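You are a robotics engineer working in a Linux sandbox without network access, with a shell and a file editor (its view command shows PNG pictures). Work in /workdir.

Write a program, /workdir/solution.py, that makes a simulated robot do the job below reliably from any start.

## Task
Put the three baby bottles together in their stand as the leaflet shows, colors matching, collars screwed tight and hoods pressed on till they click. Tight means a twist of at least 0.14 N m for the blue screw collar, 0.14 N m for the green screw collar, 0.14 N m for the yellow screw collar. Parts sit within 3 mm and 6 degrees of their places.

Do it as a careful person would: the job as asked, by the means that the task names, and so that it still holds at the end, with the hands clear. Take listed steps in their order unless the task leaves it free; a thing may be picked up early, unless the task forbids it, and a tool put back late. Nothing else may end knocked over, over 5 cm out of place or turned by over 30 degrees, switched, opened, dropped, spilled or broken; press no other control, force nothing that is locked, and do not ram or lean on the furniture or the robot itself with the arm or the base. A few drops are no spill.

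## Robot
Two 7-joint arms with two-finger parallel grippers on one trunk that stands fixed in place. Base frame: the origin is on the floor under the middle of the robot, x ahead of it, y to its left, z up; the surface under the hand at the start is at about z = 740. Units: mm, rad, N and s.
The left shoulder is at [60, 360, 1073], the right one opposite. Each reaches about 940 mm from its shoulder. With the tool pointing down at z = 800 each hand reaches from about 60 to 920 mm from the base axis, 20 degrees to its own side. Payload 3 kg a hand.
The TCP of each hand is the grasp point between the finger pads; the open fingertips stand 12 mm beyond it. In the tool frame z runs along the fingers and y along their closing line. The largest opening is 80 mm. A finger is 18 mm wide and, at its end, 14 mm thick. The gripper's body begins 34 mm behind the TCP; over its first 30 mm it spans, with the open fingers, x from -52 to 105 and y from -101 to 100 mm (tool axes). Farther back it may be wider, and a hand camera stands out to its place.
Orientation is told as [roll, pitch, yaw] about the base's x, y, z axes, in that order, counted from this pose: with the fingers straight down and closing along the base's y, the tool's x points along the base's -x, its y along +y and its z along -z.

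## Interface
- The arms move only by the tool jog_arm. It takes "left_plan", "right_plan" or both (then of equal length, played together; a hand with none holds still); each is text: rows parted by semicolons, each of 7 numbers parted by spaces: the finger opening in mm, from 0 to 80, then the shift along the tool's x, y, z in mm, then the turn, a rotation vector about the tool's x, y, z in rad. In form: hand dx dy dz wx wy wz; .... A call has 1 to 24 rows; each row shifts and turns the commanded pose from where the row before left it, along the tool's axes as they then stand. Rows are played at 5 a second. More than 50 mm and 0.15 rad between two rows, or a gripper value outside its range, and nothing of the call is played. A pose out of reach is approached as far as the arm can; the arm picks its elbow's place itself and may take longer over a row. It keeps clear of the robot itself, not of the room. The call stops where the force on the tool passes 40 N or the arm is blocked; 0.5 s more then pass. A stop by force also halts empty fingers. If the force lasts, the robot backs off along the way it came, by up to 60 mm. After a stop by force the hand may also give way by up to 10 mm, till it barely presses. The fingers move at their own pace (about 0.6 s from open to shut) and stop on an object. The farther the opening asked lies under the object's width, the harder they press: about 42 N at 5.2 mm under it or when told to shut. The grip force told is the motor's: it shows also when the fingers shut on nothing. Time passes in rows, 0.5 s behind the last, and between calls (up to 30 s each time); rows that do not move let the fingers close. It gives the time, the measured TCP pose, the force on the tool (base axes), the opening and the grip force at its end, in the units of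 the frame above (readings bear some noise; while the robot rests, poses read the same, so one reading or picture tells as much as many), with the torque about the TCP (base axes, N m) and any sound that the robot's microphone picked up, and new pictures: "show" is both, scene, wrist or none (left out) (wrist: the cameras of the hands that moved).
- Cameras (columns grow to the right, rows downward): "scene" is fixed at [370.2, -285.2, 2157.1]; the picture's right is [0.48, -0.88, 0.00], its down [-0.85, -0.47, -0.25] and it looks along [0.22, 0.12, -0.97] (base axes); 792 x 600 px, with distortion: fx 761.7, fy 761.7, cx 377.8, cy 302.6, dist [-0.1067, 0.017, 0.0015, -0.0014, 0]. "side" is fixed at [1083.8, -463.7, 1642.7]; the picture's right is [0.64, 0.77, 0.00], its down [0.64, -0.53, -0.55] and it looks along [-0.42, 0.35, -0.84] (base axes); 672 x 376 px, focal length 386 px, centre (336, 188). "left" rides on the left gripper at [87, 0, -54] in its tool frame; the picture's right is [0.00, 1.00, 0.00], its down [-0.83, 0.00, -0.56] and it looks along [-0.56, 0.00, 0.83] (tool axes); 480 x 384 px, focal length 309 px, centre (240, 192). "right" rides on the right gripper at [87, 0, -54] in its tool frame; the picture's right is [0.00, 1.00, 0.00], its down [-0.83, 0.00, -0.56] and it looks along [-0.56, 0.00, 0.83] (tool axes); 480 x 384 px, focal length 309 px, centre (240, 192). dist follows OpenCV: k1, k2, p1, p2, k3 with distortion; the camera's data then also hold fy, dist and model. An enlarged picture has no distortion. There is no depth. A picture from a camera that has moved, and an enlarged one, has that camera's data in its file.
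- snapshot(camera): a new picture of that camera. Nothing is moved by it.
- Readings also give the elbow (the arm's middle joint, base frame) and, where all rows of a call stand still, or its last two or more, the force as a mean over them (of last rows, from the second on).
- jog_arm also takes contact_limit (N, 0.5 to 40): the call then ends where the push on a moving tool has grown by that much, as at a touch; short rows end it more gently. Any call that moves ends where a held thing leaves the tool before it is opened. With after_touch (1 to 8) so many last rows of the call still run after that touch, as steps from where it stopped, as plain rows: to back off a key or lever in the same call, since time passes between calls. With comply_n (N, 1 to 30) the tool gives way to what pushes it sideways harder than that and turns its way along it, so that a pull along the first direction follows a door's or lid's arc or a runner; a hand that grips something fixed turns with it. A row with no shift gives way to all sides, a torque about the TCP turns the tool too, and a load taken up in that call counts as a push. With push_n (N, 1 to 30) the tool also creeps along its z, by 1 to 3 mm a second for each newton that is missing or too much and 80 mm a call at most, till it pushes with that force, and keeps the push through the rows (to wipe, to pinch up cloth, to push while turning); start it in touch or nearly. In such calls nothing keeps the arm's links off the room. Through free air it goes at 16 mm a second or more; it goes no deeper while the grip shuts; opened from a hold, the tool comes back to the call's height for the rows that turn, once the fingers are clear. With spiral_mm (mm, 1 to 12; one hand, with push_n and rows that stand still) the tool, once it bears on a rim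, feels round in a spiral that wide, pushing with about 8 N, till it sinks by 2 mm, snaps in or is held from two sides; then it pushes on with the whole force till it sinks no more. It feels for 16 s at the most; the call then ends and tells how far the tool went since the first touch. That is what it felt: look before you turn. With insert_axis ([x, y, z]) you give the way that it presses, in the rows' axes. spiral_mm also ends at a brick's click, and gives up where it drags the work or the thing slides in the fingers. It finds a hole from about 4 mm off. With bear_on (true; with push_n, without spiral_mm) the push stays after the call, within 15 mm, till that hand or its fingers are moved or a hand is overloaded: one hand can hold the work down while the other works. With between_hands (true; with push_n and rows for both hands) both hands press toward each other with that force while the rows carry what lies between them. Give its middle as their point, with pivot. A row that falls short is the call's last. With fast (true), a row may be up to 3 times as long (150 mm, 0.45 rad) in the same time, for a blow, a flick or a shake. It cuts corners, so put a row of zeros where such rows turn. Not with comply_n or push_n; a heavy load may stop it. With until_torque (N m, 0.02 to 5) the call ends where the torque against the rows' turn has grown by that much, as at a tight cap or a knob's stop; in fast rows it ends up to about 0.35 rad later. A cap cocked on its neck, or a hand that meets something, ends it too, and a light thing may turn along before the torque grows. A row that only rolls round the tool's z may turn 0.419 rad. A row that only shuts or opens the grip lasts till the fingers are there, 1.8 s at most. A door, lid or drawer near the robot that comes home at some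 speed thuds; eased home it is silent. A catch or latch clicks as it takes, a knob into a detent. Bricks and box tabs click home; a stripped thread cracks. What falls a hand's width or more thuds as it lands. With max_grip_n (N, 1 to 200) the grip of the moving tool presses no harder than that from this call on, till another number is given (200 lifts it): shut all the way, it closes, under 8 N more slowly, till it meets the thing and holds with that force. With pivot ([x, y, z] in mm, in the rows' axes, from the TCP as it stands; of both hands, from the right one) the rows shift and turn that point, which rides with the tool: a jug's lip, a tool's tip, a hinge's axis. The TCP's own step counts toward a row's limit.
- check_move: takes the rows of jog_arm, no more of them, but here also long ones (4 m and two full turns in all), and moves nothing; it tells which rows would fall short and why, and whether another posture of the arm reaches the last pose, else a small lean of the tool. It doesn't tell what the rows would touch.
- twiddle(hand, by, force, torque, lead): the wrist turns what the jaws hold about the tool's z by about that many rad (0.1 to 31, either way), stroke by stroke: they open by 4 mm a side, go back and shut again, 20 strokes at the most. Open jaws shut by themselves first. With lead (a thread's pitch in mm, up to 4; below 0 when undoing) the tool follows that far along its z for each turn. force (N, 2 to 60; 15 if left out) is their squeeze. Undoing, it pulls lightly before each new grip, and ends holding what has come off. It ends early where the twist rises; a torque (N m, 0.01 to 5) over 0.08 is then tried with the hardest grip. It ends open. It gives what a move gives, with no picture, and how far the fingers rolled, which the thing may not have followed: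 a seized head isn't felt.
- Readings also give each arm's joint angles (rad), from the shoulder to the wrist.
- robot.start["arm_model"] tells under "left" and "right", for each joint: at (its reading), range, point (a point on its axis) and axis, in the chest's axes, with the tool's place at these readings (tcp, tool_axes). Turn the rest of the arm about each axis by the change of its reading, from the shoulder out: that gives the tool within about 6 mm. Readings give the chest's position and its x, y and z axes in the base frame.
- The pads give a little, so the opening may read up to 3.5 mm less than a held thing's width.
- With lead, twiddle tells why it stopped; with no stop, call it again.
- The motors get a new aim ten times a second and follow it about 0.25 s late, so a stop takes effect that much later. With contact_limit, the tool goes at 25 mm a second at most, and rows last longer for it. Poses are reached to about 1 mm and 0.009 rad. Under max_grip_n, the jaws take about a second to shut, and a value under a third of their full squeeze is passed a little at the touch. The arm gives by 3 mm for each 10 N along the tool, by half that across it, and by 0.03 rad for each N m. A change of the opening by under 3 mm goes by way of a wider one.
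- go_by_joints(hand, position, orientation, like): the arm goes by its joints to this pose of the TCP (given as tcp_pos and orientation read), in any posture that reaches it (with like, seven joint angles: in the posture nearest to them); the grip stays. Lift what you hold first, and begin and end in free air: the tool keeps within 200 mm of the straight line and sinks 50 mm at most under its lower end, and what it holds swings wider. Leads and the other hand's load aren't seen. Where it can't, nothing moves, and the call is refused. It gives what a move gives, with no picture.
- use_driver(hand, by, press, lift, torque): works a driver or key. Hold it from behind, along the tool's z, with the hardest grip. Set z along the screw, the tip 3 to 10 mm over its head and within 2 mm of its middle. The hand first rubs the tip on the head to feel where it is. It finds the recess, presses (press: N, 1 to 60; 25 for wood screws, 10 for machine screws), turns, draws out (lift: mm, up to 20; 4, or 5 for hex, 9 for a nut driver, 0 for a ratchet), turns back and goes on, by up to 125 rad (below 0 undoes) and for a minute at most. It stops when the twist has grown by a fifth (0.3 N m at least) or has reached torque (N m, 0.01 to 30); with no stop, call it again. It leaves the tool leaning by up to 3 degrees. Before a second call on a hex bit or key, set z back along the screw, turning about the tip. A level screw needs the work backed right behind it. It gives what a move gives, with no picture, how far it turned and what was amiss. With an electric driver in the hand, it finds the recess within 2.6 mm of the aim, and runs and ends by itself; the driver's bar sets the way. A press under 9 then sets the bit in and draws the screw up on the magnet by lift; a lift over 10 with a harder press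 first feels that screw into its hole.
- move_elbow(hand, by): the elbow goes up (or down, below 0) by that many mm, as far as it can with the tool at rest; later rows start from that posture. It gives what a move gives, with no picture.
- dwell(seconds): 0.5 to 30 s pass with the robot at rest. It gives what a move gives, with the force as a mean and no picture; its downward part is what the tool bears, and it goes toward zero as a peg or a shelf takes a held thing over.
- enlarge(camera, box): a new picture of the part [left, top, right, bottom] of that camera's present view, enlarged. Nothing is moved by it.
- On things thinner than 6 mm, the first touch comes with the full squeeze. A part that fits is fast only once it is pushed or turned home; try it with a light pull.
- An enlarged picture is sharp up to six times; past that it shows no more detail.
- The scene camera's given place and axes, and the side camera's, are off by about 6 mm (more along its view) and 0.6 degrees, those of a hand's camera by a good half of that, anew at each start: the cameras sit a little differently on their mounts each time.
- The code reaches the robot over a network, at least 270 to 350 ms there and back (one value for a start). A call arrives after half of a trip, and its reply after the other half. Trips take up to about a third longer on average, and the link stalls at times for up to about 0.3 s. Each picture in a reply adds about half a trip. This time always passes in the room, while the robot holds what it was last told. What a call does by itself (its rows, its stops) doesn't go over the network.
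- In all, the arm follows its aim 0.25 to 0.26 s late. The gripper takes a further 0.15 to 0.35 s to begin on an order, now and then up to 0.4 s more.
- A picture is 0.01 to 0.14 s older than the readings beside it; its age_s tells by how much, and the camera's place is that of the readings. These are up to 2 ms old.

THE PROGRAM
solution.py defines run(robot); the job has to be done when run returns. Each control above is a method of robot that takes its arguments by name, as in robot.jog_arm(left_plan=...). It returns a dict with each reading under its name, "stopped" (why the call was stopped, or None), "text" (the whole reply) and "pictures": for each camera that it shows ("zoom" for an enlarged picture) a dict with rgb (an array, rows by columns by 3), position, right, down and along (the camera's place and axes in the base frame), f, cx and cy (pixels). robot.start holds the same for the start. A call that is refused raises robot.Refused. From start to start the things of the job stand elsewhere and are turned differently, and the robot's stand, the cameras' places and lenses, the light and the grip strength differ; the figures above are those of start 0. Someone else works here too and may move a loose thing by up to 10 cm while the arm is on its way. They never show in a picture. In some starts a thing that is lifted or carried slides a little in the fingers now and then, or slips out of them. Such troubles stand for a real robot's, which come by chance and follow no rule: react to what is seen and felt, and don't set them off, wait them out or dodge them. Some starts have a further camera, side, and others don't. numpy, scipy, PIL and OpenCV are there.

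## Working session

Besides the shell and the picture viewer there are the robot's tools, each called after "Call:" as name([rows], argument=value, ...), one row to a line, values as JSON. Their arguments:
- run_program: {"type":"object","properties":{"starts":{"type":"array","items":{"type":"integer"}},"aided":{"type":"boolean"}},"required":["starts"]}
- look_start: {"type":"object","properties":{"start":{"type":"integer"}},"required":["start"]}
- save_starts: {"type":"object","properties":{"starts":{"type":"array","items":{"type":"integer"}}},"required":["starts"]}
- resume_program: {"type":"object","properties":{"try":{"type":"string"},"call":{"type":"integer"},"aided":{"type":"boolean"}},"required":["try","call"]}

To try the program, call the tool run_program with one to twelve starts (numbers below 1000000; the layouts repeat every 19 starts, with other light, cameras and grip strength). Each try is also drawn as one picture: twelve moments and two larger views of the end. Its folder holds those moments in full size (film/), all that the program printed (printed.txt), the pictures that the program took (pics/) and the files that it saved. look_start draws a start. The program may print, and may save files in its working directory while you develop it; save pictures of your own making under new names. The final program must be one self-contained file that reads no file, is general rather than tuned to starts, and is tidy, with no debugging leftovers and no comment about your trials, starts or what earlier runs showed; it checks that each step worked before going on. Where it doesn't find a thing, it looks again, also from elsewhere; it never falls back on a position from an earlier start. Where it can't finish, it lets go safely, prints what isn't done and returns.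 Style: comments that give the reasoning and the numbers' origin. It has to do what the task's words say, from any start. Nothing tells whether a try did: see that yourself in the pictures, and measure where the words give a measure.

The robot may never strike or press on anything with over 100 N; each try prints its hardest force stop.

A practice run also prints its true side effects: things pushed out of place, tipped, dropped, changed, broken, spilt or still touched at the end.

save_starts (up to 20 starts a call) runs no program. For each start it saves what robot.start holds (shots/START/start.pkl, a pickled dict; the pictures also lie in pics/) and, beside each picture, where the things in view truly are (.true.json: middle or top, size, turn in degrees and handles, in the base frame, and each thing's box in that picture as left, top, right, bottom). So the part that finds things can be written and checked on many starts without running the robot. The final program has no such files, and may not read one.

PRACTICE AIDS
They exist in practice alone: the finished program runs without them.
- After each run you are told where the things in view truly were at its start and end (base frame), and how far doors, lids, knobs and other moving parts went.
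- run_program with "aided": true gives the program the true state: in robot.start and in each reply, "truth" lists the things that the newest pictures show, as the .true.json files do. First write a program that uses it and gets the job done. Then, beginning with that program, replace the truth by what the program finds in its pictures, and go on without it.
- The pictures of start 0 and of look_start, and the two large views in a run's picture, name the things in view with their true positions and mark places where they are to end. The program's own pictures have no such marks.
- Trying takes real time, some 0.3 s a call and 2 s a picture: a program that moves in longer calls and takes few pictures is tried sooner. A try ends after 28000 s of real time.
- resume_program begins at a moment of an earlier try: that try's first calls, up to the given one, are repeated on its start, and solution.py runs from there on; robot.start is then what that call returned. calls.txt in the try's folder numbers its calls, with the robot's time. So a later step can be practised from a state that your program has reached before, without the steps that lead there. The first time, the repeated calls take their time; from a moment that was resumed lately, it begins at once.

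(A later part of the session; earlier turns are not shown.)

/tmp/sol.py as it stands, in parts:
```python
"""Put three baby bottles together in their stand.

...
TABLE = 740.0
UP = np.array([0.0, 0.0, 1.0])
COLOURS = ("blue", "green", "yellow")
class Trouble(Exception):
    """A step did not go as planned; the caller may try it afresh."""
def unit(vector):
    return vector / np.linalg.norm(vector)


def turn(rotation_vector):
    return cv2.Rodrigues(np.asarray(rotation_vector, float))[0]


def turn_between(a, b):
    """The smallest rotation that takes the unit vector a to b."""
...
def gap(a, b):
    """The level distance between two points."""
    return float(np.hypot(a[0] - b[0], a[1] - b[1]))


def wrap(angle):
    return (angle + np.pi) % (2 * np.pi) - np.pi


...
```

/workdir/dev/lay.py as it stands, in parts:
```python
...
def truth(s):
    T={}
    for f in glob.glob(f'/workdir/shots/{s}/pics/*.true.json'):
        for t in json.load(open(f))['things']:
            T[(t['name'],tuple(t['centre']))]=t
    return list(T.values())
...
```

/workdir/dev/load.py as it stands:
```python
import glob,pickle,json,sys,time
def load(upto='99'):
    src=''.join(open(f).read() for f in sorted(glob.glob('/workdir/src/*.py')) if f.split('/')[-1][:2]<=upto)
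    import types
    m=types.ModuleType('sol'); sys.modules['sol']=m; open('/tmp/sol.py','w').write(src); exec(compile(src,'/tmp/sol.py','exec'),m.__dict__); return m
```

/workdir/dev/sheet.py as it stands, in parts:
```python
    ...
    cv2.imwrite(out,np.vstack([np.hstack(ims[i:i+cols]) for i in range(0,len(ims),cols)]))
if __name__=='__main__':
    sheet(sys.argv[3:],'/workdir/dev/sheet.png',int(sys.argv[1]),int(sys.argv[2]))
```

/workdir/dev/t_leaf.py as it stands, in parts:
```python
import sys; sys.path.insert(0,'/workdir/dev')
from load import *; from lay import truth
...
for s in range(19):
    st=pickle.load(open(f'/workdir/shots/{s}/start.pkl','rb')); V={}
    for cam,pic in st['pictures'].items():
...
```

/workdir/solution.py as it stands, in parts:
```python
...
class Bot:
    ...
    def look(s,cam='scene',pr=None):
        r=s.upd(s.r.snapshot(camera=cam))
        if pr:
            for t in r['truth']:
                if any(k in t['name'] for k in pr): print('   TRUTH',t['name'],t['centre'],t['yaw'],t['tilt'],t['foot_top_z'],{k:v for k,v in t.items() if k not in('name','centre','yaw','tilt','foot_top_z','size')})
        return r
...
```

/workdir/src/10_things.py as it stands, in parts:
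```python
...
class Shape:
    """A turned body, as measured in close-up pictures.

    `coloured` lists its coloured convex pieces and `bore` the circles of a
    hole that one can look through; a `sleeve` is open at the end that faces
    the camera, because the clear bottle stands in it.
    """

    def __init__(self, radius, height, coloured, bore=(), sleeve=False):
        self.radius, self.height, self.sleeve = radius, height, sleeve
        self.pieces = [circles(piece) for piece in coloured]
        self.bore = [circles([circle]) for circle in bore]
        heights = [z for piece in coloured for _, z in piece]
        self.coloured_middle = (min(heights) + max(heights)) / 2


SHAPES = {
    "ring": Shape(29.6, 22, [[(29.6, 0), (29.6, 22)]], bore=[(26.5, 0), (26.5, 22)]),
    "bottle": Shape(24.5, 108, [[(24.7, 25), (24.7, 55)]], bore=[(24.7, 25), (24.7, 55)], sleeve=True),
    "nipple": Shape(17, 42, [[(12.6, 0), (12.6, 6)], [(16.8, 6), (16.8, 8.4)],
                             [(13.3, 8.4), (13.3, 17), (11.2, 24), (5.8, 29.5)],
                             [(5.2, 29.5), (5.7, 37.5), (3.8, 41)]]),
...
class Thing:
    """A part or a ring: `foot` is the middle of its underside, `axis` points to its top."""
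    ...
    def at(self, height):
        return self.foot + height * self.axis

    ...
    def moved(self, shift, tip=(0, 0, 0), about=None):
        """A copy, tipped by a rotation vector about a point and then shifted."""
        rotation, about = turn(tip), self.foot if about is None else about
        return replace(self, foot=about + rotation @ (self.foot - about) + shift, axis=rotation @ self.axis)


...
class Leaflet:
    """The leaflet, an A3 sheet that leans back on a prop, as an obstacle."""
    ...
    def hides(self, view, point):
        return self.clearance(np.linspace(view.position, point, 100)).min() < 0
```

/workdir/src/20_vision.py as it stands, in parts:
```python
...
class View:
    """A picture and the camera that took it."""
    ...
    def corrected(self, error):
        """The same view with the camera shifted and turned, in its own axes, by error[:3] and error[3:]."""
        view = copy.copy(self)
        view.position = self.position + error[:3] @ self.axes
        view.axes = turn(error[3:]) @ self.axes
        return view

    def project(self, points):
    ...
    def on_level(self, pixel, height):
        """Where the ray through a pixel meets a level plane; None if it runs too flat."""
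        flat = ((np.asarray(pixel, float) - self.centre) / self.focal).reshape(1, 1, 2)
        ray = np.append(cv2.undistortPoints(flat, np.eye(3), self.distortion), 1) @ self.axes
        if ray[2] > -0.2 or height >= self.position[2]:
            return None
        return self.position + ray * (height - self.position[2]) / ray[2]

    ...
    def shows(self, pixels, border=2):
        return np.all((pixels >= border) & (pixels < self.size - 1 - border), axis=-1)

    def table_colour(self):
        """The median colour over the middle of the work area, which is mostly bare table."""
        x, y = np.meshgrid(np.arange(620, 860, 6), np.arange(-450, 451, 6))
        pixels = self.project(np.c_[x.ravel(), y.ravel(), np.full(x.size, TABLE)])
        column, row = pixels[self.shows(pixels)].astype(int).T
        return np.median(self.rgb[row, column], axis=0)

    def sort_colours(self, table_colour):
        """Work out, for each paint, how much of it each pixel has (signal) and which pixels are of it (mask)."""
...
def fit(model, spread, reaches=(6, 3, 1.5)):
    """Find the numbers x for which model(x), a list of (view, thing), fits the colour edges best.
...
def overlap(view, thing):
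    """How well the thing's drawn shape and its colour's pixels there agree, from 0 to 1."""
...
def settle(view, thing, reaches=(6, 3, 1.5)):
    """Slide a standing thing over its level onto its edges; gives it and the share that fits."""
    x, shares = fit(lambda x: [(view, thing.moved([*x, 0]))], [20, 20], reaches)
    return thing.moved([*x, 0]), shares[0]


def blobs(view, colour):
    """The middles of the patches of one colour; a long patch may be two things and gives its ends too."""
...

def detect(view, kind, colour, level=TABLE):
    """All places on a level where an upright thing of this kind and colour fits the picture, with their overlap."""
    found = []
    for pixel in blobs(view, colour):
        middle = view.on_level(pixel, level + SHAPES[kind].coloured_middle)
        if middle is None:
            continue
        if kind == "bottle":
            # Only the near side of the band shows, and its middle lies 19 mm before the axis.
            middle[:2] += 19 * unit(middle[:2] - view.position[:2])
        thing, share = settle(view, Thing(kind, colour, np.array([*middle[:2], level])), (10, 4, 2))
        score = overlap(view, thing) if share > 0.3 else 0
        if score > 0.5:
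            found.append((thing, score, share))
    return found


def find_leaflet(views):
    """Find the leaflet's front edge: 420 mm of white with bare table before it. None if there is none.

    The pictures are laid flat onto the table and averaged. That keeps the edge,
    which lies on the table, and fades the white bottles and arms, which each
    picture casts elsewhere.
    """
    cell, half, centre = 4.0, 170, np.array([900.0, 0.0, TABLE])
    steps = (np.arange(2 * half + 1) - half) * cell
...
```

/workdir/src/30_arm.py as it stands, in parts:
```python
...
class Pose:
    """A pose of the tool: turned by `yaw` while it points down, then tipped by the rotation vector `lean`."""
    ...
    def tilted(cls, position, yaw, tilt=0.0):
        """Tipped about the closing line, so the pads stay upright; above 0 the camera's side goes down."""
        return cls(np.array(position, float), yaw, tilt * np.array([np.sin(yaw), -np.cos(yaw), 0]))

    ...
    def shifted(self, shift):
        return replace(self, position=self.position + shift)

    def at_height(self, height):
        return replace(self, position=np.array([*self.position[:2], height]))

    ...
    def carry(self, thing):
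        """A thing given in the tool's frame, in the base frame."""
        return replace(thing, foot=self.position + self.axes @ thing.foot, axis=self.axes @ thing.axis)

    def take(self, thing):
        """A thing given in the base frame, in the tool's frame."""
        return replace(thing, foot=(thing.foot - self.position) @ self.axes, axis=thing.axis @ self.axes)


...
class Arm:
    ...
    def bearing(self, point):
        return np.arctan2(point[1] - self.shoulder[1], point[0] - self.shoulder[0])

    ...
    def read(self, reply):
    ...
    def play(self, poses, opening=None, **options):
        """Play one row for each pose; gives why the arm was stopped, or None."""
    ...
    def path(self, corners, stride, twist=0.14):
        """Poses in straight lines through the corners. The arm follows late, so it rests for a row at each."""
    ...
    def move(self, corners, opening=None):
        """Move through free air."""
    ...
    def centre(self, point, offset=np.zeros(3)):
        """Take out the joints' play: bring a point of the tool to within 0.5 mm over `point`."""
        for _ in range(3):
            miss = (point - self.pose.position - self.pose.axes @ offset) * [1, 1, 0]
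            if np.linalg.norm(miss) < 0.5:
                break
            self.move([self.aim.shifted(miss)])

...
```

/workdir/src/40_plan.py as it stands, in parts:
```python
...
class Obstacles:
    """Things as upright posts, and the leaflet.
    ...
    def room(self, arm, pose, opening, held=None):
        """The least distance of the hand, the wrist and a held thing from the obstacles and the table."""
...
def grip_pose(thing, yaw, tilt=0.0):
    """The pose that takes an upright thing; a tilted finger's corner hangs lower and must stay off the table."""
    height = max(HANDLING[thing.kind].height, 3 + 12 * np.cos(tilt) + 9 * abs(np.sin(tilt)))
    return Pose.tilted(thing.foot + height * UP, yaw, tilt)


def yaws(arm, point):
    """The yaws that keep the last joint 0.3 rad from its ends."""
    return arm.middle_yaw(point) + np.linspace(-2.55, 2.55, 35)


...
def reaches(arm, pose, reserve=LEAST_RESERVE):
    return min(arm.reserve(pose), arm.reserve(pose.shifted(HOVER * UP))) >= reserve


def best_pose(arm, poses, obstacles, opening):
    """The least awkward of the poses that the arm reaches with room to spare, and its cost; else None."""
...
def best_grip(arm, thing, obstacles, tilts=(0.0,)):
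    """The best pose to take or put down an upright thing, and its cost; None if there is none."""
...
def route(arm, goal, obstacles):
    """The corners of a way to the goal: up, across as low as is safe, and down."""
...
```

```bash
cd /workdir; python3 - <<'EOF'
p='/workdir/src/10_things.py'; s=open(p).read()
s=s.replace('''SHAPES = {
''','''SHAPES = {
    "base": Shape(28, 6, [[(28, 0), (28, 6)]]),    # twelve of these cover the stand's 236 x 84 mm base
''')
s=s.replace('''COLOURS''','''COLOURS''')
open(p,'w').write(s)
p='/workdir/src/20_vision.py'; s=open(p).read()
a=s.index('def detect('); b=s.index('def find_leaflet')
s=s[:a]+'''def detect(view, kind, colour):
    """All places where an upright thing of this kind and colour fits the picture, and how well.

    A thing in plain view scores over 0.5, another kind of thing in its place under 0.4.
    """
    level = TABLE + SHAPES["base"].height if kind == "ring" else TABLE
    found = []
    for pixel in blobs(view, colour):
        middle = view.on_level(pixel, level + SHAPES[kind].coloured_middle)
        if middle is None:
            continue
        if kind == "bottle":
            # Only the near side of the band shows, and its middle lies 19 mm before the axis.
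            middle[:2] += 19 * unit(middle[:2] - view.position[:2])
        thing, share = settle(view, Thing(kind, colour, np.array([*middle[:2], level])), (10, 4, 2))
        score = share * overlap(view, thing) if share > 0.5 else 0
        if score > 0.45:
            found.append((thing, score))
    return found


'''+s[b:]
open(p,'w').write(s)
EOF
cat > src/50_table.py <<'EOF'

# --------------------------------------------------------------------------
# What is where
# --------------------------------------------------------------------------

RING_PITCH = 76.0
WANTED = [(kind, colour) for kind in ("ring", "bottle", "collar", "hood") for colour in COLOURS]
WANTED += [("nipple", "amber")] * 3


class Table:
    """The loose parts, the stand with what has been put on it, and the leaflet."""

    def __init__(self, things, leaflet):
        self.leaflet = leaflet
        self.loose = [thing for thing in things if thing.kind != "ring"]
        # The rings are moulded in a row, so they are set exactly on their common line.
        rings = [thing for thing in things if thing.kind == "ring"]
        first, last = max(itertools.combinations(rings, 2), key=lambda pair: gap(pair[0].foot, pair[1].foot))
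        middle, line = np.mean([ring.foot for ring in rings], axis=0), unit(last.foot - first.foot)
        rings.sort(key=lambda ring: ring.foot @ line)
        self.stacks = {ring.colour: [replace(ring, foot=middle + (k - 1) * RING_PITCH * line)]
                       for k, ring in enumerate(rings)}
        # Whatever lies between the things that stand on the table is table too.
        self.top = cv2.convexHull(np.float32([thing.foot[:2] for thing in self.loose + self.base()]))

    @property
    def rings(self):
        return [stack[0] for stack in self.stacks.values()]

    @property
    def mounted(self):
        return [thing for stack in self.stacks.values() for thing in stack]

    def base(self, rings=None):
        first, middle, last = (ring.foot for ring in rings or self.rings)
        line = unit(last - first)
        return [Thing("base", "white", middle * [1, 1, 0] + TABLE * UP + u * line + v * np.cross(UP, line))
                for u in np.linspace(-98, 98, 6) for v in (-21, 21)]

    def obstacles(self, without=(), filled=False):
        """What is in the hand's way now or, if `filled`, once the three bottles are finished."""
        things = self.loose + self.mounted + self.base()
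        if filled:
            things = [thing for thing in things if thing.kind != "bottle"]
            things += [self.seated("hood", colour) for colour in self.stacks]
        return Obstacles([thing for thing in things if thing not in without], self.leaflet)

    def seated(self, kind, colour):
        """A part where it is to go: in the ring, or on the bottle once that stands there."""
        under = self.stacks[colour][:2][-1]
        return Thing(kind, "amber" if kind == "nipple" else colour,
                     np.array([*under.foot[:2], TABLE + HANDLING[kind].seat]))

    def move_stand(self, shift, angle):
        middle = self.rings[1].foot
        for thing in self.mounted:
            thing.foot = thing.moved([*shift[:2], 0], angle * UP, middle).foot

    def notice(self, view):
        """Bring the loose parts up to date with a picture; gives those that it shows for sure."""
        sure = []
        for thing in self.loose:
            if view.shows(view.project(thing.at(thing.shape.coloured_middle))):
                seen, share = settle(view, thing)
                if share > 0.5 and share * overlap(view, seen) > 0.4:
                    thing.foot = seen.foot
                    sure.append(thing)
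        for kind, colour in {(thing.kind, thing.colour) for thing in self.loose if thing not in sure}:
            for seen, score in detect(view, kind, colour):
                unsure = [thing for thing in self.loose if (thing.kind, thing.colour) == (kind, colour)
                          and thing not in sure]
                thing = min(unsure, key=lambda thing: gap(thing.foot, seen.foot), default=None)
                if thing and score > 0.55 and self.could_stand(thing, seen, view):
                    thing.foot, thing.axis = seen.foot, seen.axis
                    sure.append(thing)
        return sure

    def could_stand(self, thing, seen, view):
        """A place is not believed if something else stands there or the leaflet's pictures are in the line of sight."""
        if self.leaflet and self.leaflet.hides(view, seen.at(seen.shape.coloured_middle)):
            return False
        return all(gap(seen.foot, other.foot) > 28 for other in self.loose + self.rings if other is not thing)

    def follow_stand(self, view):
        """Fit the stand, by its rings and bands, to a picture; tells whether it is there."""
        marks = [thing for stack in self.stacks.values() for thing in stack[:2]]

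        def attempt(shift, angle):
            middle = self.rings[1].foot
            x, shares = fit(lambda x: [(view, mark.moved([*shift + x[:2], 0], (angle + x[2]) * UP, middle))
                                       for mark in marks], [15, 15, 0.15], (8, 4, 2))
            # It takes two colours to tell how it is turned.
            by_colour = sorted(sum(share for share, mark in zip(shares, marks) if mark.colour == colour)
                               for colour in COLOURS)
            return by_colour[1], shift + x[:2], angle + x[2]

        best = attempt(np.zeros(2), 0.0)
        if best[0] < 0.4:
            best = max([best] + [attempt(*guess) for guess in self.stand_guesses(view)], key=lambda result: result[0])
        if best[0] >= 0.4:
            self.move_stand(*best[1:])
        return best[0] >= 0.4

    def stand_guesses(self, view):
        """Shifts and turns that put two rings onto two patches of their colours."""
        middle = self.rings[1].foot
        spots = {ring: [view.on_level(pixel, ring.top - 8) for pixel in blobs(view, ring.colour)] for ring in self.rings}
        for one, other in itertools.combinations(self.rings, 2):
            for a, b in itertools.product(spots[one], spots[other]):
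                if a is None or b is None or abs(gap(a, b) - gap(one.foot, other.foot)) > 20:
                    continue
                was, now = other.foot - one.foot, b - a
                angle = wrap(np.arctan2(now[1], now[0]) - np.arctan2(was[1], was[0]))
                shift = (a + b) / 2 - middle - turn(angle * UP) @ ((one.foot + other.foot) / 2 - middle)
                # With a bottle in the ring, only the near side of either shows.
                for depth in (0, 20):
                    yield shift[:2] + depth * unit(((a + b) / 2 - view.position)[:2]), angle

    def inspect(self, view, colour):
        """Measure one bottle in the stand and the part on top of it; gives that part as seen, or None."""
        stack = self.stacks[colour]
        bottle, top = stack[1], stack[-1]
        top = replace(top, foot=np.array([*bottle.foot[:2], top.foot[2]]))
        if len(stack) == 2:
            seen, share = settle(view, bottle, (4, 2, 1.5))
            shift, found = seen.foot - bottle.foot, share > 0.3
        else:
            def model(x):
                return [(view, bottle.moved([*x[:2], 0])), (view, top.moved([*x[:2] + x[2:4], x[4]], [*x[5:], 0]))]

            x, shares = fit(model, [5, 5, 0.7, 0.7, 5, 0.1, 0.1], (5, 3, 1.5))
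            seen, shift, found = model(x)[1][1], np.array([*x[:2], 0]), min(shares) > 0.3
        if not found:
            return None
        for thing in stack[1:]:
            thing.foot = np.array([*(bottle.foot + shift)[:2], thing.foot[2]]) if thing is not bottle else thing.foot
        bottle.foot = bottle.foot + shift
        return seen


def take_stock(views, leaflet):
    """The wanted things that the pictures show, each where the pictures agree best."""
    sightings = [(thing, score) for view in views for kind, colour in dict.fromkeys(WANTED)
                 for thing, score in detect(view, kind, colour)
                 if not (leaflet and leaflet.hides(view, thing.at(thing.shape.coloured_middle)))]

    def support(thing):
        return sum(score - 0.4 for other, score in sightings
                   if (other.kind, other.colour) == (thing.kind, thing.colour) and gap(other.foot, thing.foot) < 20)

    things, missing = [], list(WANTED)
    for thing, score in sorted(sightings, key=lambda sighting: -support(sighting[0]) - sighting[1]):
        if ((thing.kind, thing.colour) in missing and support(thing) > 0.12
                and all(gap(thing.foot, other.foot) > 30 for other in things)):
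            missing.remove((thing.kind, thing.colour))
            things.append(thing)
    return things, missing


def camera_error(views, things):
    """How a hand's camera really sits on its mount: the error for which each thing is in one place in all views."""
    pairs = []
    for view in views:
        for index, thing in enumerate(things):
            if gap(view.position, thing.foot) < 330 and view.shows(view.project(thing.foot), 20):
                seen, share = settle(view, thing, (8, 4, 2))
                # The hood's pale flanks make it the least exact mark.
                if share * overlap(view, seen) > 0.55 and thing.kind != "hood":
                    pairs.append((view, index))
    indices = [index for _, index in pairs]
    marks = sorted({index for index in indices if indices.count(index) > 1})
    pairs = [(view, index, 6 + 2 * marks.index(index)) for view, index in pairs if index in marks]
    # The task gives the mount's error as about 3.5 mm and 0.35 degrees.
    x, _ = fit(lambda x: [(view.corrected(x[:6]), things[index].moved([*x[k:k + 2], 0])) for view, index, k in pairs],
               [3.5] * 3 + [0.006] * 3 + [10] * 2 * len(marks), (8, 4, 2, 1.5))
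    return x[:6]

EOF
cat > src/60_job.py <<'EOF'

# --------------------------------------------------------------------------
# The job
# --------------------------------------------------------------------------

CARRY_GRIP = 25       # N; the parts weigh a few tenths of a newton
TOUCH = 4             # N; well over the 0.5 N that the force reading wanders
GIVE = 0.55           # mm that the commanded pose lies deeper for each newton of push
SCREW_RESERVE = 20    # a nearly straight arm turns its wrist badly
THREAD = 4 * np.pi    # two turns from resting on the neck to its seat
PITCH = 3.0
TIGHT = 0.24          # N m; the 0.14 asked for, and four times the torque reading's noise
HIGH = TABLE + 290    # a height from which a hand's camera sees the table's whole depth


def placing(held, foot, yaw):
    """The pose, at this yaw, that stands the held thing upright on `foot`."""
    level = Pose.tilted(np.zeros(3), yaw)
    pose = replace(level, lean=Rotation.from_matrix(turn_between(level.axes @ held.axis, UP)).as_rotvec())
    return pose.shifted(foot - pose.axes @ held.foot)


class Job:
    def __init__(self, robot):
        self.robot = robot
        self.arms = [Arm(robot, "left"), Arm(robot, "right")]
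        self.table = None
        self.done = []

    # ---- getting about

    def obstacles(self):
        return self.table.obstacles() if self.table else Obstacles([], None)

    def park(self, arm):
        """Beside the table's front corner, clear of the other arm and of the scene camera's view."""
        rest = Pose.tilted([420, 520 * arm.sign, HIGH], 0.0)
        if np.linalg.norm(arm.pose.position - rest.position) > 10:
            arm.move(route(arm, rest, self.obstacles()))

    def go(self, arm, pose, opening=None):
        """Only one arm works over the table at a time."""
        for other in self.arms:
            if other is not arm:
                self.park(other)
        arm.move(route(arm, pose, self.obstacles()), opening)

    def lookouts(self):
        """Arms and poses for looking over the table: first straight ahead, then from other sides."""
        for x, y, yaw in ((540, 420, 0), (540, 130, 0)):
            for arm in self.arms:
                yield arm, Pose.tilted([x, y * arm.sign, HIGH], yaw * arm.sign)
        for arm in self.arms:
            for x, y, yaw in ((600, 620, 0.3), (720, 400, -1.2), (700, 100, 1.2), (480, 270, 0), (700, 60, -1.2)):
                yield arm, Pose.tilted([x, y * arm.sign, HIGH], yaw * arm.sign)

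    def fixed_view(self, camera):
        view = View(self.robot.snapshot(camera=camera)["pictures"][camera])
        view.sort_colours(view.table_colour())
        return view

    # ---- finding things

    def survey(self):
        """Find everything, and learn how the hands' cameras sit on their mounts."""
        for arm in self.arms:
            self.park(arm)
        overview = [self.fixed_view(camera) for camera in ("scene", "side") if camera in self.robot.start["pictures"]]
        views = {arm: [] for arm in self.arms}
        for count, (arm, pose) in enumerate(self.lookouts(), 1):
            self.go(arm, pose, 80)
            views[arm].append(arm.look())
            if count >= 4:
                near = [view for own in views.values() for view in own]
                leaflet = find_leaflet(near + overview)
                things, missing = take_stock(near, leaflet)
                if not missing:
                    break
        else:
            raise Trouble("not found: " + ", ".join(f"{colour} {kind}" for kind, colour in missing))
        self.table = Table(things, leaflet)
        for arm in self.arms[::-1]:
            self.calibrate(arm, views[arm])

    def calibrate(self, arm, views):
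        """Look at one thing from three sides: a camera that sits off shows it in three places."""
        marks = [thing for thing in self.table.loose + self.table.rings if thing.kind in ("ring", "collar", "nipple")]
        mark = min(marks, key=lambda thing: gap(thing.foot, [640, 200 * arm.sign]) + 60 * (thing.kind == "nipple"))
        for swing in (-1.3, 0, 1.3):
            # Just over the bottles, and 40 mm short of the mark to have it in the picture's middle.
            yaw = arm.bearing(mark.foot) + swing
            self.go(arm, Pose.tilted([*mark.foot[:2] - 40 * np.array([np.cos(yaw), np.sin(yaw)]), TABLE + 150], yaw))
            views.append(arm.look())
        arm.camera_error = camera_error(views, self.table.loose + self.table.rings)
        for view in views:
            self.table.notice(view.corrected(arm.camera_error))

    def search(self, thing):
        """Look for a loose part that isn't where it was: from above that place, then all over the table."""
        nearest = min(self.arms, key=lambda arm: gap(arm.shoulder, thing.foot))
        over = Pose.tilted([min(thing.foot[0] - 110, 700), thing.foot[1], HIGH - 30], 0.0)
        for arm, pose in [(nearest, over), *self.lookouts()]:
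            self.go(arm, pose)
            if thing in self.table.notice(arm.look()):
                return
        raise Trouble(f"the {thing} is nowhere to be seen")

    def see_stand(self, arm):
        """Take a picture and fit the stand to it; if it isn't there, look for it from higher up."""
        view = arm.look()
        if self.table.follow_stand(view):
            return view
        x, y, _ = self.table.rings[1].foot
        for back, aside in ((130, 0), (200, 100), (200, -100)):
            self.go(arm, Pose.tilted([x - back, y + aside, HIGH], 0.0))
            view = arm.look()
            if self.table.follow_stand(view):
                return view
        raise Trouble("the stand is nowhere to be seen")

    # ---- taking and putting down

    def pick(self, arm, part, tilts=(0.0,)):
        """Take a loose part and lift it."""
        opening = HANDLING[part.kind].width + SPARE_OPENING
        plan = best_grip(arm, part, self.table.obstacles([part]), tilts)
        if not plan:
            raise Trouble(f"the {arm.side} hand can't get at the {part}")
        pose, _, tilt = plan
        self.go(arm, pose.shifted(HOVER * UP), opening)
        if part not in self.table.notice(arm.look()):
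            self.search(part)
            raise Trouble(f"the {part} was not where it had been")
        grip = grip_pose(part, pose.yaw, tilt)
        if (gap(grip.position, pose.position) > 20 or not reaches(arm, grip, LEAST_RESERVE - 4)
                or self.table.obstacles([part]).room(arm, grip, opening) < LEAST_ROOM - 2):
            raise Trouble(f"things have been moved around the {part}")
        self.close_on(arm, grip, part, CARRY_GRIP)
        # The fingers have centred it; while it still stands on the table, one picture tells where it is in them.
        seen, share = settle(arm.look(), part)
        arm.held = arm.pose.take(seen if share > 0.3 else part)
        self.table.loose.remove(part)
        arm.move([arm.aim.shifted(20 * UP)])

    def close_on(self, arm, grip, part, force, slack=4):
        """Come down around a part from above and shut the fingers on it."""
        if arm.feel(grip.shifted(25 * UP), TOUCH):
            raise Trouble(f"the hand met something over the {part}")
        arm.centre(grip.position)
        if arm.feel(arm.aim.shifted((grip.position[2] - arm.pose.position[2]) * UP), TOUCH, 4):
            raise Trouble(f"the fingers met something at the {part}")
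        arm.grip(0, force)
        if not -slack < arm.width - HANDLING[part.kind].width < 3:
            raise Trouble(f"the fingers shut to {arm.width} mm on the {part}")

    def check_grip(self, arm, view):
        """Measure how the held part lies in the fingers now; it may have slid."""
        axes, tcp = arm.pose.axes, arm.pose.position
        part = arm.pose.carry(arm.held)

        def model(x):
            return [(view, part.moved(axes @ x[:3], axes @ [x[3], x[4], 0], tcp))]

        # The pads keep it in their middle and square to them; it can slide and swing between them.
        x, shares = fit(model, [4, 0.5, 6, 0.015, 0.15], (10, 5, 2.5, 1.5))
        note("grip", x.round(3), shares.round(2))
        if shares[0] < 0.3:
            raise Trouble(f"the {part} isn't seen in the fingers")
        if np.linalg.norm(x[:3]) > 1.5 or abs(x[4]) > 0.035:
            arm.held = arm.pose.take(model(x)[0][1])

    def lower(self, arm, foot, yaw, entry):
        """Lower the held part until it rests; gives how far over `foot` that is.

        Its way may be barred from `entry` mm over that place on; it is centred just above.
        """
        pose = placing(arm.held, foot, yaw)
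        if not arm.feel(pose.shifted((entry + 6) * UP), TOUCH):
            arm.centre(foot, arm.held.foot)
            if not arm.feel(arm.aim.at_height(pose.position[2] + 5), TOUCH, 3):
                arm.feel(arm.aim.at_height(pose.position[2] - 5), TOUCH - 1, 1.5)
        return arm.pose.carry(arm.held).foot[2] - foot[2]

    def let_go(self, arm, kind):
        """Take the push off, so the hand doesn't drop when it opens; then open and rise."""
        if arm.force[2] > 2:
            arm.play([arm.aim.shifted(GIVE * (arm.force[2] - 1) * UP)] * 2)
        arm.held = None
        arm.grip(HANDLING[kind].width + SPARE_OPENING)
        arm.play(arm.path([arm.aim.shifted(30 * UP)], 15)[:-2] + arm.path([arm.aim.shifted(HOVER * UP)], 10)[3:])

    def free_spot(self, part, held, carrier, takers, keep_clear=()):
        """A place on the table, and the yaw, where `carrier` can stand a part for one of `takers` to take."""
        others = [thing for thing in self.table.loose if thing is not part]
        now, later = self.table.obstacles([part]), self.table.obstacles([part], filled=part.kind != "bottle")
        spots = []
        for x, y in itertools.product(range(480, 860, 14), range(-560, 561, 14)):
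            foot = np.array([x, y, TABLE], float)
            nearest = min([gap(foot, thing.foot) for thing in others] + [100])
            inside = cv2.pointPolygonTest(self.table.top, (x, y), True)
            from_stand = min(gap(foot, ring.foot) for ring in [*self.table.rings, *keep_clear])
            # Two parts' radii and a finger between them make 70 mm.
            if nearest > 60 and from_stand > 80 and inside > -5:
                crowding = max(80 - nearest, 0) + 0.5 * max(125 - from_stand, 0) + max(15 - inside, 0)
                spots.append((gap(foot, part.foot) + 10 * crowding, foot))
        for _, foot in sorted(spots, key=lambda spot: spot[0]):
            there = Thing(part.kind, part.colour, foot)
            able = [arm for arm in takers if reaches(arm, grip_pose(there, 0.0), LEAST_RESERVE + 10)]
            if not able or gap(foot, carrier.shoulder) > 900:
                continue
            put = best_pose(carrier, [placing(held, foot, yaw) for yaw in yaws(carrier, foot)], now,
                            HANDLING[part.kind].width + SPARE_OPENING)
            if put and put[1] < 8 and any(best_grip(arm, there, later) for arm in able):
                return foot, put[0].yaw
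        return None

    def set_aside(self, part, takers, keep_clear=()):
        """Stand a part where one of `takers` can take it with an upright hand, now and later."""
        plans = [(best_grip(arm, part, self.table.obstacles([part]), TILTS), arm) for arm in self.arms]
        for (pose, _, tilt), arm in sorted((plan for plan in plans if plan[0]), key=lambda plan: plan[0][1]):
            if self.free_spot(part, pose.take(part), arm, takers, keep_clear):
                self.pick(arm, part, (tilt,))
                self.put_down(arm, takers, keep_clear)
                return
        raise Trouble(f"no hand can bring the {part} to a better place")

    def put_down(self, arm, takers, keep_clear=()):
        """Stand the held part on a free spot of the table."""
        for _ in range(3):
            spot = self.free_spot(arm.pose.carry(arm.held), arm.held, arm, takers, keep_clear)
            if not spot:
                break
            foot, yaw = spot
            self.go(arm, placing(arm.held, foot + HOVER * UP, yaw))
            view = arm.look()
            self.table.notice(view)
            self.check_grip(arm, view)
            if self.table.obstacles().room(arm, placing(arm.held, foot, yaw), arm.width + SPARE_OPENING,
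                                           arm.held) >= LEAST_ROOM - 2:
                if self.lower(arm, foot, yaw, 6) > 5:
                    break
                part = replace(arm.pose.carry(arm.held), axis=UP)
                part.foot[2] = TABLE
                self.table.loose.append(part)
                self.let_go(arm, part.kind)
                return
        raise Trouble(f"there is no place to put down the {arm.held}")

    # ---- making room

    def workers(self, ring, reserve=LEAST_RESERVE):
        """The arms that reach over a ring with an upright hand."""
        return [arm for arm in self.arms if reaches(arm, Pose.tilted([*ring.foot[:2], TABLE + 125], 0.0), reserve)]

    def takers(self, part):
        """The arms that could put a part in its place; a nipple fits on any bottle."""
        if part.kind == "nipple":
            return [arm for arm in self.arms if any(arm in self.workers(ring) for ring in self.table.rings)]
        return self.workers(self.table.stacks[part.colour][0])

    def draw_stand_near(self):
        """Screwing needs an upright hand over each ring; slide the stand as little as gives that."""
        rings, middle = self.table.rings, self.table.rings[1]
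        if all(self.workers(ring, SCREW_RESERVE - 3) for ring in rings):
            return
        options = []
        for dx, dy, angle in itertools.product(range(-150, 1, 3), range(-45, 46, 9), np.arange(-0.4, 0.41, 0.08)):
            there = [ring.moved([dx, dy, 0], angle * UP, middle.foot) for ring in rings]
            # An upright hand reaches 807 mm from its shoulder at the height of the collars.
            if all(min(gap(ring.foot, arm.shoulder) for arm in self.arms) < 806 - SCREW_RESERVE for ring in there):
                cost = max(gap(a.foot, b.foot) for a, b in zip(rings, there)) + 5 * max(np.hypot(dx, dy) - 44, 0)
                options.append((cost, there, np.array([dx, dy, 0.0]), angle))
        _, there, shift, angle = min(options, key=lambda option: option[0])
        halfway = [ring.moved(shift / 2, angle / 2 * UP, middle.foot) for ring in rings]
        swept = self.table.base(there) + self.table.base(halfway)
        for part in list(self.table.loose):
            if min(gap(part.foot, disc.foot) - disc.shape.radius for disc in swept) < part.shape.radius + 4:
                self.set_aside(part, self.arms, there)
        others = Obstacles(self.table.loose + [rings[0], rings[2]], self.table.leaflet)
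        plans = [(best_grip(arm, middle, others, TILTS), arm) for arm in self.arms]
        if not any(plan for plan, _ in plans):
            raise Trouble("no hand can get at the stand")
        (pose, _, tilt), arm = min((plan for plan in plans if plan[0]), key=lambda plan: plan[0][1])
        self.go(arm, pose.shifted(HOVER * UP), HANDLING["ring"].width + SPARE_OPENING)
        self.table.notice(self.see_stand(arm))
        grip = grip_pose(middle, pose.yaw, tilt)
        if gap(grip.position, pose.position) > 10 or gap(arm.pose.position, pose.position) > 10:
            raise Trouble("the stand was not where it had been")
        self.close_on(arm, grip, middle, CARRY_GRIP)
        start = arm.pose
        arm.feel(Pose.tilted(arm.aim.position + shift, pose.yaw + angle, tilt), 2 * TOUCH, 4)
        self.table.move_stand(arm.pose.position - start.position, arm.pose.yaw - start.yaw)
        self.let_go(arm, "ring")
        self.table.notice(self.see_stand(arm))
        if not all(self.workers(ring, SCREW_RESERVE - 3) for ring in rings):
            raise Trouble("the stand is still too far away")

    def clear_around_stand(self):
        """Bring out the parts that the hand could not get at once bottles stand in the rings."""
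        for part in list(self.table.loose):
            later = self.table.obstacles([part], filled=True)
            plans = [best_grip(arm, part, later, TILTS) for arm in self.arms] if part.kind != "bottle" else [(None, 0)]
            if min((plan[1] for plan in plans if plan), default=99) > 9:
                if any(best_grip(arm, part, self.table.obstacles([part]), TILTS) for arm in self.arms):
                    self.set_aside(part, self.takers(part))

    # ---- the leaflet's steps

    def fetch(self, kind, colour):
        """Take the part for this bottle with an arm that reaches its ring; gives that arm."""
        workers = self.workers(self.table.stacks[colour][0])
        for arm in workers:
            if arm.held:
                return arm
        for _ in range(2):
            parts = [part for part in self.table.loose if part.kind == kind and part.colour in (colour, "amber")]
            plans = [(best_grip(arm, part, self.table.obstacles([part])), arm, part) for arm in workers for part in parts]
            plans = [(plan[1] + gap(part.foot, arm.pose.position) / 500, arm, part) for plan, arm, part in plans if plan]
            if plans:
                _, arm, part = min(plans, key=lambda plan: plan[0])
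                self.pick(arm, part)
                return arm
            self.set_aside(min(parts, key=lambda part: gap(part.foot, workers[0].shoulder)), workers)
        raise Trouble(f"the {kind} for the {colour} bottle can't be reached")

    def over_stack(self, arm, colour, poses, opening, rise):
        """Hover `rise` mm over the best of poses(), look, and measure the bottle; gives the pose and the picture."""
        stack = self.table.stacks[colour]
        for _ in range(3):
            plan = best_pose(arm, poses(), self.table.obstacles(stack), opening)
            if not plan:
                raise Trouble(f"the {arm.side} hand can't get at the {colour} ring")
            self.go(arm, plan[0].shifted(rise * UP), None if arm.held else opening)
            before, hover = stack[0].foot, arm.pose
            view = self.see_stand(arm)
            if gap(before, stack[0].foot) < 15 and arm.pose is hover:
                return plan[0], view
        raise Trouble("the stand keeps moving")

    def mount(self, kind, colour):
        """Put a part in its ring or on its bottle, and see that it sits."""
        stack = self.table.stacks[colour]
        if not self.workers(stack[0]):
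            self.draw_stand_near()
        arm = self.fetch(kind, colour)
        entry = max(thing.top for thing in stack) - self.table.seated(kind, colour).foot[2]

        def poses():
            foot = self.table.seated(kind, colour).foot
            return [placing(arm.held, foot, yaw) for yaw in yaws(arm, foot)]

        pose, view = self.over_stack(arm, colour, poses, HANDLING[kind].width + SPARE_OPENING, entry + 30)
        self.check_grip(arm, view)
        if kind != "bottle":
            top = stack[-1]
            seen, share = settle(view, stack[1], (4, 2, 1.5))
            note("bottle", (seen.foot - stack[1].foot).round(1), share)
            if share < 0.3:
                raise Trouble(f"the {stack[1]} isn't seen in its ring")
            stack[1].foot = seen.foot
        part = self.table.seated(kind, colour)
        short = self.lower(arm, part.foot, pose.yaw, entry)
        note("short", round(short, 1), arm.force)
        if kind == "hood":
            self.press(arm)
        elif short > 3:
            raise Trouble(f"the {part} stopped {short:.0f} mm short of its place")
        stack.append(part)
        self.let_go(arm, kind)
        view = self.see_stand(arm)
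        seen = self.table.inspect(view, colour)
        note("inspect", seen and ((seen.foot - part.foot).round(1), seen.axis.round(3)))

    def press(self, arm):
        for push in (10, 20, 30):
            arm.play([arm.aim] * 6, push_n=push)
            note("press", push, arm.pose.carry(arm.held).foot.round(1), arm.force)
            if "click" in arm.text:
                break

    def screw(self, colour):
        """Turn a collar down and tighten it.

        The bottle is loose in its ring, so only friction under it keeps it from turning along:
        about 0.012 N m for each newton that the hand pushes down. 10 N do while the thread runs
        free; tightening takes 28 N, and the bottle then slips before the thread could strip.
        """
        stack = self.table.stacks[colour]
        collar, turned = stack[-1], 0.0
        arm = min(self.workers(stack[0]), key=lambda arm: gap(arm.shoulder, collar.foot))
        for _ in range(12):
            free_run = turned < THREAD - 1
            angle, push = (4.0, 10) if free_run else (1.6, 28)

            def poses():
                middle = arm.bearing(collar.foot) - 0.3 * arm.sign
                return [Pose.tilted(collar.at(18), middle + angle / 2)]

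            pose, view = self.over_stack(arm, colour, poses, HANDLING["collar"].width + SPARE_OPENING, HOVER)
            seen = self.table.inspect(view, colour)
            note("collar", seen and ((seen.foot - collar.foot).round(1), seen.axis.round(3)))
            if not seen:
                raise Trouble(f"the {collar} isn't seen on its bottle")
            self.close_on(arm, Pose.tilted(collar.at(18), pose.yaw), collar, 200, slack=10)
            arm.play([arm.aim] * 4, push_n=push)
            start = arm.pose
            stopped = arm.play(arm.path([replace(arm.aim, yaw=arm.aim.yaw - angle)], 1, 0.3 if free_run else 0.08),
                               push_n=push, until_torque=TIGHT)
            turned += start.yaw - arm.pose.yaw
            collar.foot[2] = TABLE + HANDLING["collar"].seat - PITCH * min(turned, THREAD) / (2 * np.pi)
            self.let_go(arm, "collar")
            if stopped and "torque" in stopped and not free_run:
                return
        raise Trouble(f"the {collar} doesn't get tight")

    # ---- all of it

    def attempt(self, step, *arguments):
        for _ in range(4):
            try:
                return step(*arguments)
            except Trouble as trouble:
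                print(f"Trouble: {trouble}.")
                self.recover()
        raise Trouble("gave up")

    def recover(self):
        raise Trouble("no recovery yet")

    def work(self):
        self.survey()
        self.attempt(self.draw_stand_near)
        for kind in ("bottle", "nipple", "collar", "hood"):
            for colour in self.table.stacks:
                if kind == "bottle":
                    self.attempt(self.clear_around_stand)
                self.attempt(self.mount, kind, colour)
                if kind == "collar":
                    self.attempt(self.screw, colour)
                print(f"Done: the {kind} of the {colour} bottle.")
        for arm in self.arms:
            self.park(arm)


def note(*values):
    print("     ", *values)


def run(robot):
    try:
        Job(robot).work()
    except Trouble as trouble:
        print(f"Not finished: {trouble}.")
EOF
cat > dev/hook.py <<'EOF'

# ---------------- dev hook (never in the final program)
import pickle as _pk, time as _tm, traceback as _tb, sys as _sys
class _Spy:
    def __init__(s, robot):
        s.r=robot; s.start=robot.start; s.Refused=robot.Refused; s.log=[s.pack('start',{},robot.start)]; s.n=0; s.seen={}; s.tr(robot.start,False)
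    def pack(s,name,kw,r):
        r=dict(r); r['pictures']={c:{**p,'rgb':cv2.imencode('.png',p['rgb'])[1]} for c,p in r.get('pictures',{}).items()}
        return name,kw,r
    def tr(s,r,pr=True):
        out=[]
        for t in r.get('truth') or []:
            n=t['name']; v=np.array([*t['centre'],t['tilt']]); old=s.seen.setdefault(n,[])
            near=min(old,key=lambda o:np.abs(o-v).max(),default=None)
            if near is None or np.abs(near-v).max()>1.5:
                if near is not None: out.append(f"{n.replace('baby ','').replace('screw ','').replace('bottle h','h').replace('bottle n','n')} {[int(c) for c in t['centre']]} t{t['tilt']:.0f}"+(f" y{t['yaw']:.0f}" if 'stand' in n else ''))
                if 'nipple' in n: old.append(v)
                else: old[:]=[v]
        if out and pr: print('   T:',' | '.join(out))
    def __getattr__(s,name):
        def call(**kw):
            r=getattr(s.r,name)(**kw); s.n+=1; s.log.append(s.pack(name,kw,r))
            if name=='jog_arm':
                for h in ('left','right'):
                    if h+'_plan' not in kw: continue
                    extra=[l for l in r['text'].split('\n') if not l.startswith(('left_','right_','chest','clock','left joints allow','right joints allow')) and l!=r['stopped']]
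                    o={k:v for k,v in kw.items() if 'plan' not in k}
                    print(f"#{s.n} t={r['clock']} {_sys._getframe(2).f_code.co_name}/{_sys._getframe(3).f_code.co_name} {h[0]} n={kw[h+'_plan'].count(';')+1} {o or ''} p={r[h+'_tcp_pos']} o={r[h+'_orientation']} F={r[h+'_contact_force']} Tz={r[h+'_torque'][2]} w={r[h+'_width']}",('STOP '+r['stopped'][:110]) if r['stopped'] else '',extra or '')
            else: print(f"#{s.n} {name} {kw}")
            s.tr(r)
            return r
        return call
_run=run
def run(robot):
    spy=_Spy(robot); t0=_tm.process_time()
    try: _run(spy)
    except Exception: _tb.print_exc(file=_sys.stdout)
    finally:
        _pk.dump(spy.log,open('log.pkl','wb')); print('calls',spy.n,'cpu',round(_tm.process_time()-t0))
EOF
cat > dev/build.sh <<'EOF'
#!/bin/bash
# build.sh        -> dev build with spy ; build.sh final -> plain
cd /workdir; cat src/*.py > solution.py
if [ "$1" != final ]; then cat dev/hook.py "$@" >> solution.py; fi
python3 -m py_compile solution.py && wc -l solution.py
EOF
chmod +x dev/build.sh; dev/build.sh
cat > dev/t_plan.py <<'EOF'
# offline: run the planning only, with true places and teleporting parts
import sys; sys.path.insert(0,'/workdir/dev')
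from load import *; from lay import truth
import numpy as np
S=load()
LEAF={0:(936,5,2),1:(928,-168,0),2:(980,-100,12),3:(842,-84,5),4:(900,-108,-8.5),5:(896,-124,1),6:(978,-131,9),7:(970,-103,-14),8:(1000,61,3),9:(909,11,11),10:(896,74,14),11:(953,-50,3),12:(900,-133,13),13:(889,76,-16),14:(940,-31,0),15:(918,-49,13.5),16:(894,-40,15),17:(855,-64,-2),18:(949,106,11)}
def things(s):
    T=[]
    for t in truth(s):
        n=t['name']; p=np.array([*t['centre'][:2],740.])
        if 'stand' in n:
            a=np.radians(t['yaw'])
            for i,c in enumerate(S.COLOURS): T.append(S.Thing('ring',c,p+[(i-1)*76*np.cos(a),(i-1)*76*np.sin(a),6]))
        elif 'leaflet' not in n and 'brush' not in n:
            kind='bottle' if 'baby bottle' in n else n.split()[-1]
            T.append(S.Thing(kind,'amber' if kind=='nipple' else n.split()[0],p))
    return T
class Fake:
    def __init__(s,st): s.start=st
class J(S.Job):
    ev=None
    def survey(s): pass
    def go(s,arm,pose,opening=None):
        if opening is not None: arm.opening=opening
        S.route(arm,pose,s.obstacles()); arm.aim=arm.pose=pose
    def park(s,arm): pass
    def see_stand(s,arm): return None
    def pick(s,arm,part,tilts=(0.,)):
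        pose,c,t=S.best_grip(arm,part,s.table.obstacles([part]),tilts); s.ev.append(f'{part.colour[0]}{part.kind[0].upper()}{arm.side[0]}'+(f' t{t}' if t else '')+(f' c{c:.0f}' if c>5 else ''))
        s.go(arm,pose.shifted(70*S.UP)); arm.held=pose.take(part); s.table.loose.remove(part)
    def check_grip(s,*a): pass
    def lower(s,arm,foot,yaw,entry): arm.pose=arm.aim=S.placing(arm.held,foot,yaw); s.ev[-1]+=f'->{int(foot[0])},{int(foot[1])}'; return 0
    def let_go(s,arm,kind): arm.held=None
    def close_on(s,arm,grip,part,*a,**k): arm.pose=arm.aim=grip
    def mount(s,kind,colour):
        arm=s.fetch(kind,colour); foot=s.table.seated(kind,colour).foot
        pose,_=s.over_stack(arm,colour,lambda:[S.placing(arm.held,foot,y) for y in S.yaws(arm,foot)],S.HANDLING[kind].width+14,60)
        s.table.stacks[colour].append(s.table.seated(kind,colour)); arm.held=None
    def screw(s,c): pass
S.Arm.look=lambda s:None; S.Table.notice=lambda s,v:s.loose
def feel(a,goal,*k): J.ev.append(f'STAND {(goal.position-a.pose.position)[:2].round()} {goal.yaw-a.pose.yaw:.2f} lean{np.linalg.norm(goal.lean):.2f}'); a.pose=a.aim=goal
S.Arm.feel=feel
S.print=lambda *a: None if a[0].startswith('Done') else print('   ',*a)
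if __name__=='__main__':
  for s in map(int,sys.argv[1:]) if sys.argv[1:] else range(19):
    j=J(Fake(pickle.load(open(f'/workdir/shots/{s}/start.pkl','rb')))); J.ev=[]; t0=time.time()
    T=things(s); x,y,a=LEAF[s]; j.table=S.Table(T,S.Leaflet(np.array([x,y,740.]),np.radians(a)))
    try: j.work()
    except Exception as e: print('    FAIL',repr(e))
    print(s,len(T),f'{time.time()-t0:.0f}s','; '.join(e for e in J.ev if len(e)>3))
EOF
python3 dev/t_plan.py
```

```text
1458 solution.py
0 15 7s aNr t-0.3->676,-126; STAND [-42.   0.] -0.08 lean0.30; gBr->648,70; bCr->648,-140; gHr t0.15->648,-140; yHl->662,126
1 15 7s aNr t0.15->746,70; aNr t0.15->592,-168; aNl->690,84; gCl->676,112
    Trouble: no hand can bring the nipple to a better place.
    FAIL Trouble('no recovery yet')
2 15 3s 
3 15 4s gBr t0.15->830,-364; gCl t0.3->816,210
    Trouble: there is no place to put down the nipple.
    FAIL Trouble('no recovery yet')
4 15 3s aNl t0.4
5 15 5s STAND [-9. -9.] 0.16 lean0.15; bBl->662,140; aNl->620,168; aNl->620,168; gCl->662,126; bHl->704,70; yHl->620,168
    Trouble: no hand can bring the blue collar to a better place.
    FAIL Trouble('no recovery yet')
6 15 4s aNr->648,-308; STAND [-45. -27.] 0.40 lean0.00; bBl t0.15->704,84
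    Trouble: there is no place to put down the nipple.
    FAIL Trouble('no recovery yet')
7 15 1s aNr t0.15
    Trouble: there is no place to put down the nipple.
    FAIL Trouble('no recovery yet')
8 15 3s gBr->662,14; STAND [-39. -18.] 0.00 lean0.15; aNr t-0.3
9 15 5s STAND [-12.  18.] -0.08 lean0.00; gBr->606,-196; yBr->732,-42; aNr->648,-140; aNr->606,-182; bCr t0.4->648,-140; gHr->564,-224
10 15 3s gBr->606,-196; yBr->662,-140; bCr t0.15->704,-56; yCr->704,-70; gHr->606,-182
    Trouble: there is no place to put down the nipple.
    FAIL Trouble('no recovery yet')
11 15 1s aNr t-0.7 c12
    Trouble: the left hand can't get at the blue ring.
    FAIL Trouble('no recovery yet')
12 15 2s 
13 15 2s aNl->592,154
14 15 4s yCr t0.3->816,-224; yBr t-0.4 c9->662,112; gCl->662,126; yHl->662,126
15 15 3s STAND [-6.  0.] 0.00 lean0.00; yCl->662,126; yHl->606,182
16 15 2s aNl->620,140; yHl->634,154
17 15 3s bBl t0.15->802,168; gBr t0.15->788,-70; aNr c7
18 15 4s aNr t-0.7 c16->662,168; aNl->634,154; bCr->620,-112; yCr t0.15->830,-336; bHl t0.3->830,378; yHl t0.15->634,154
```

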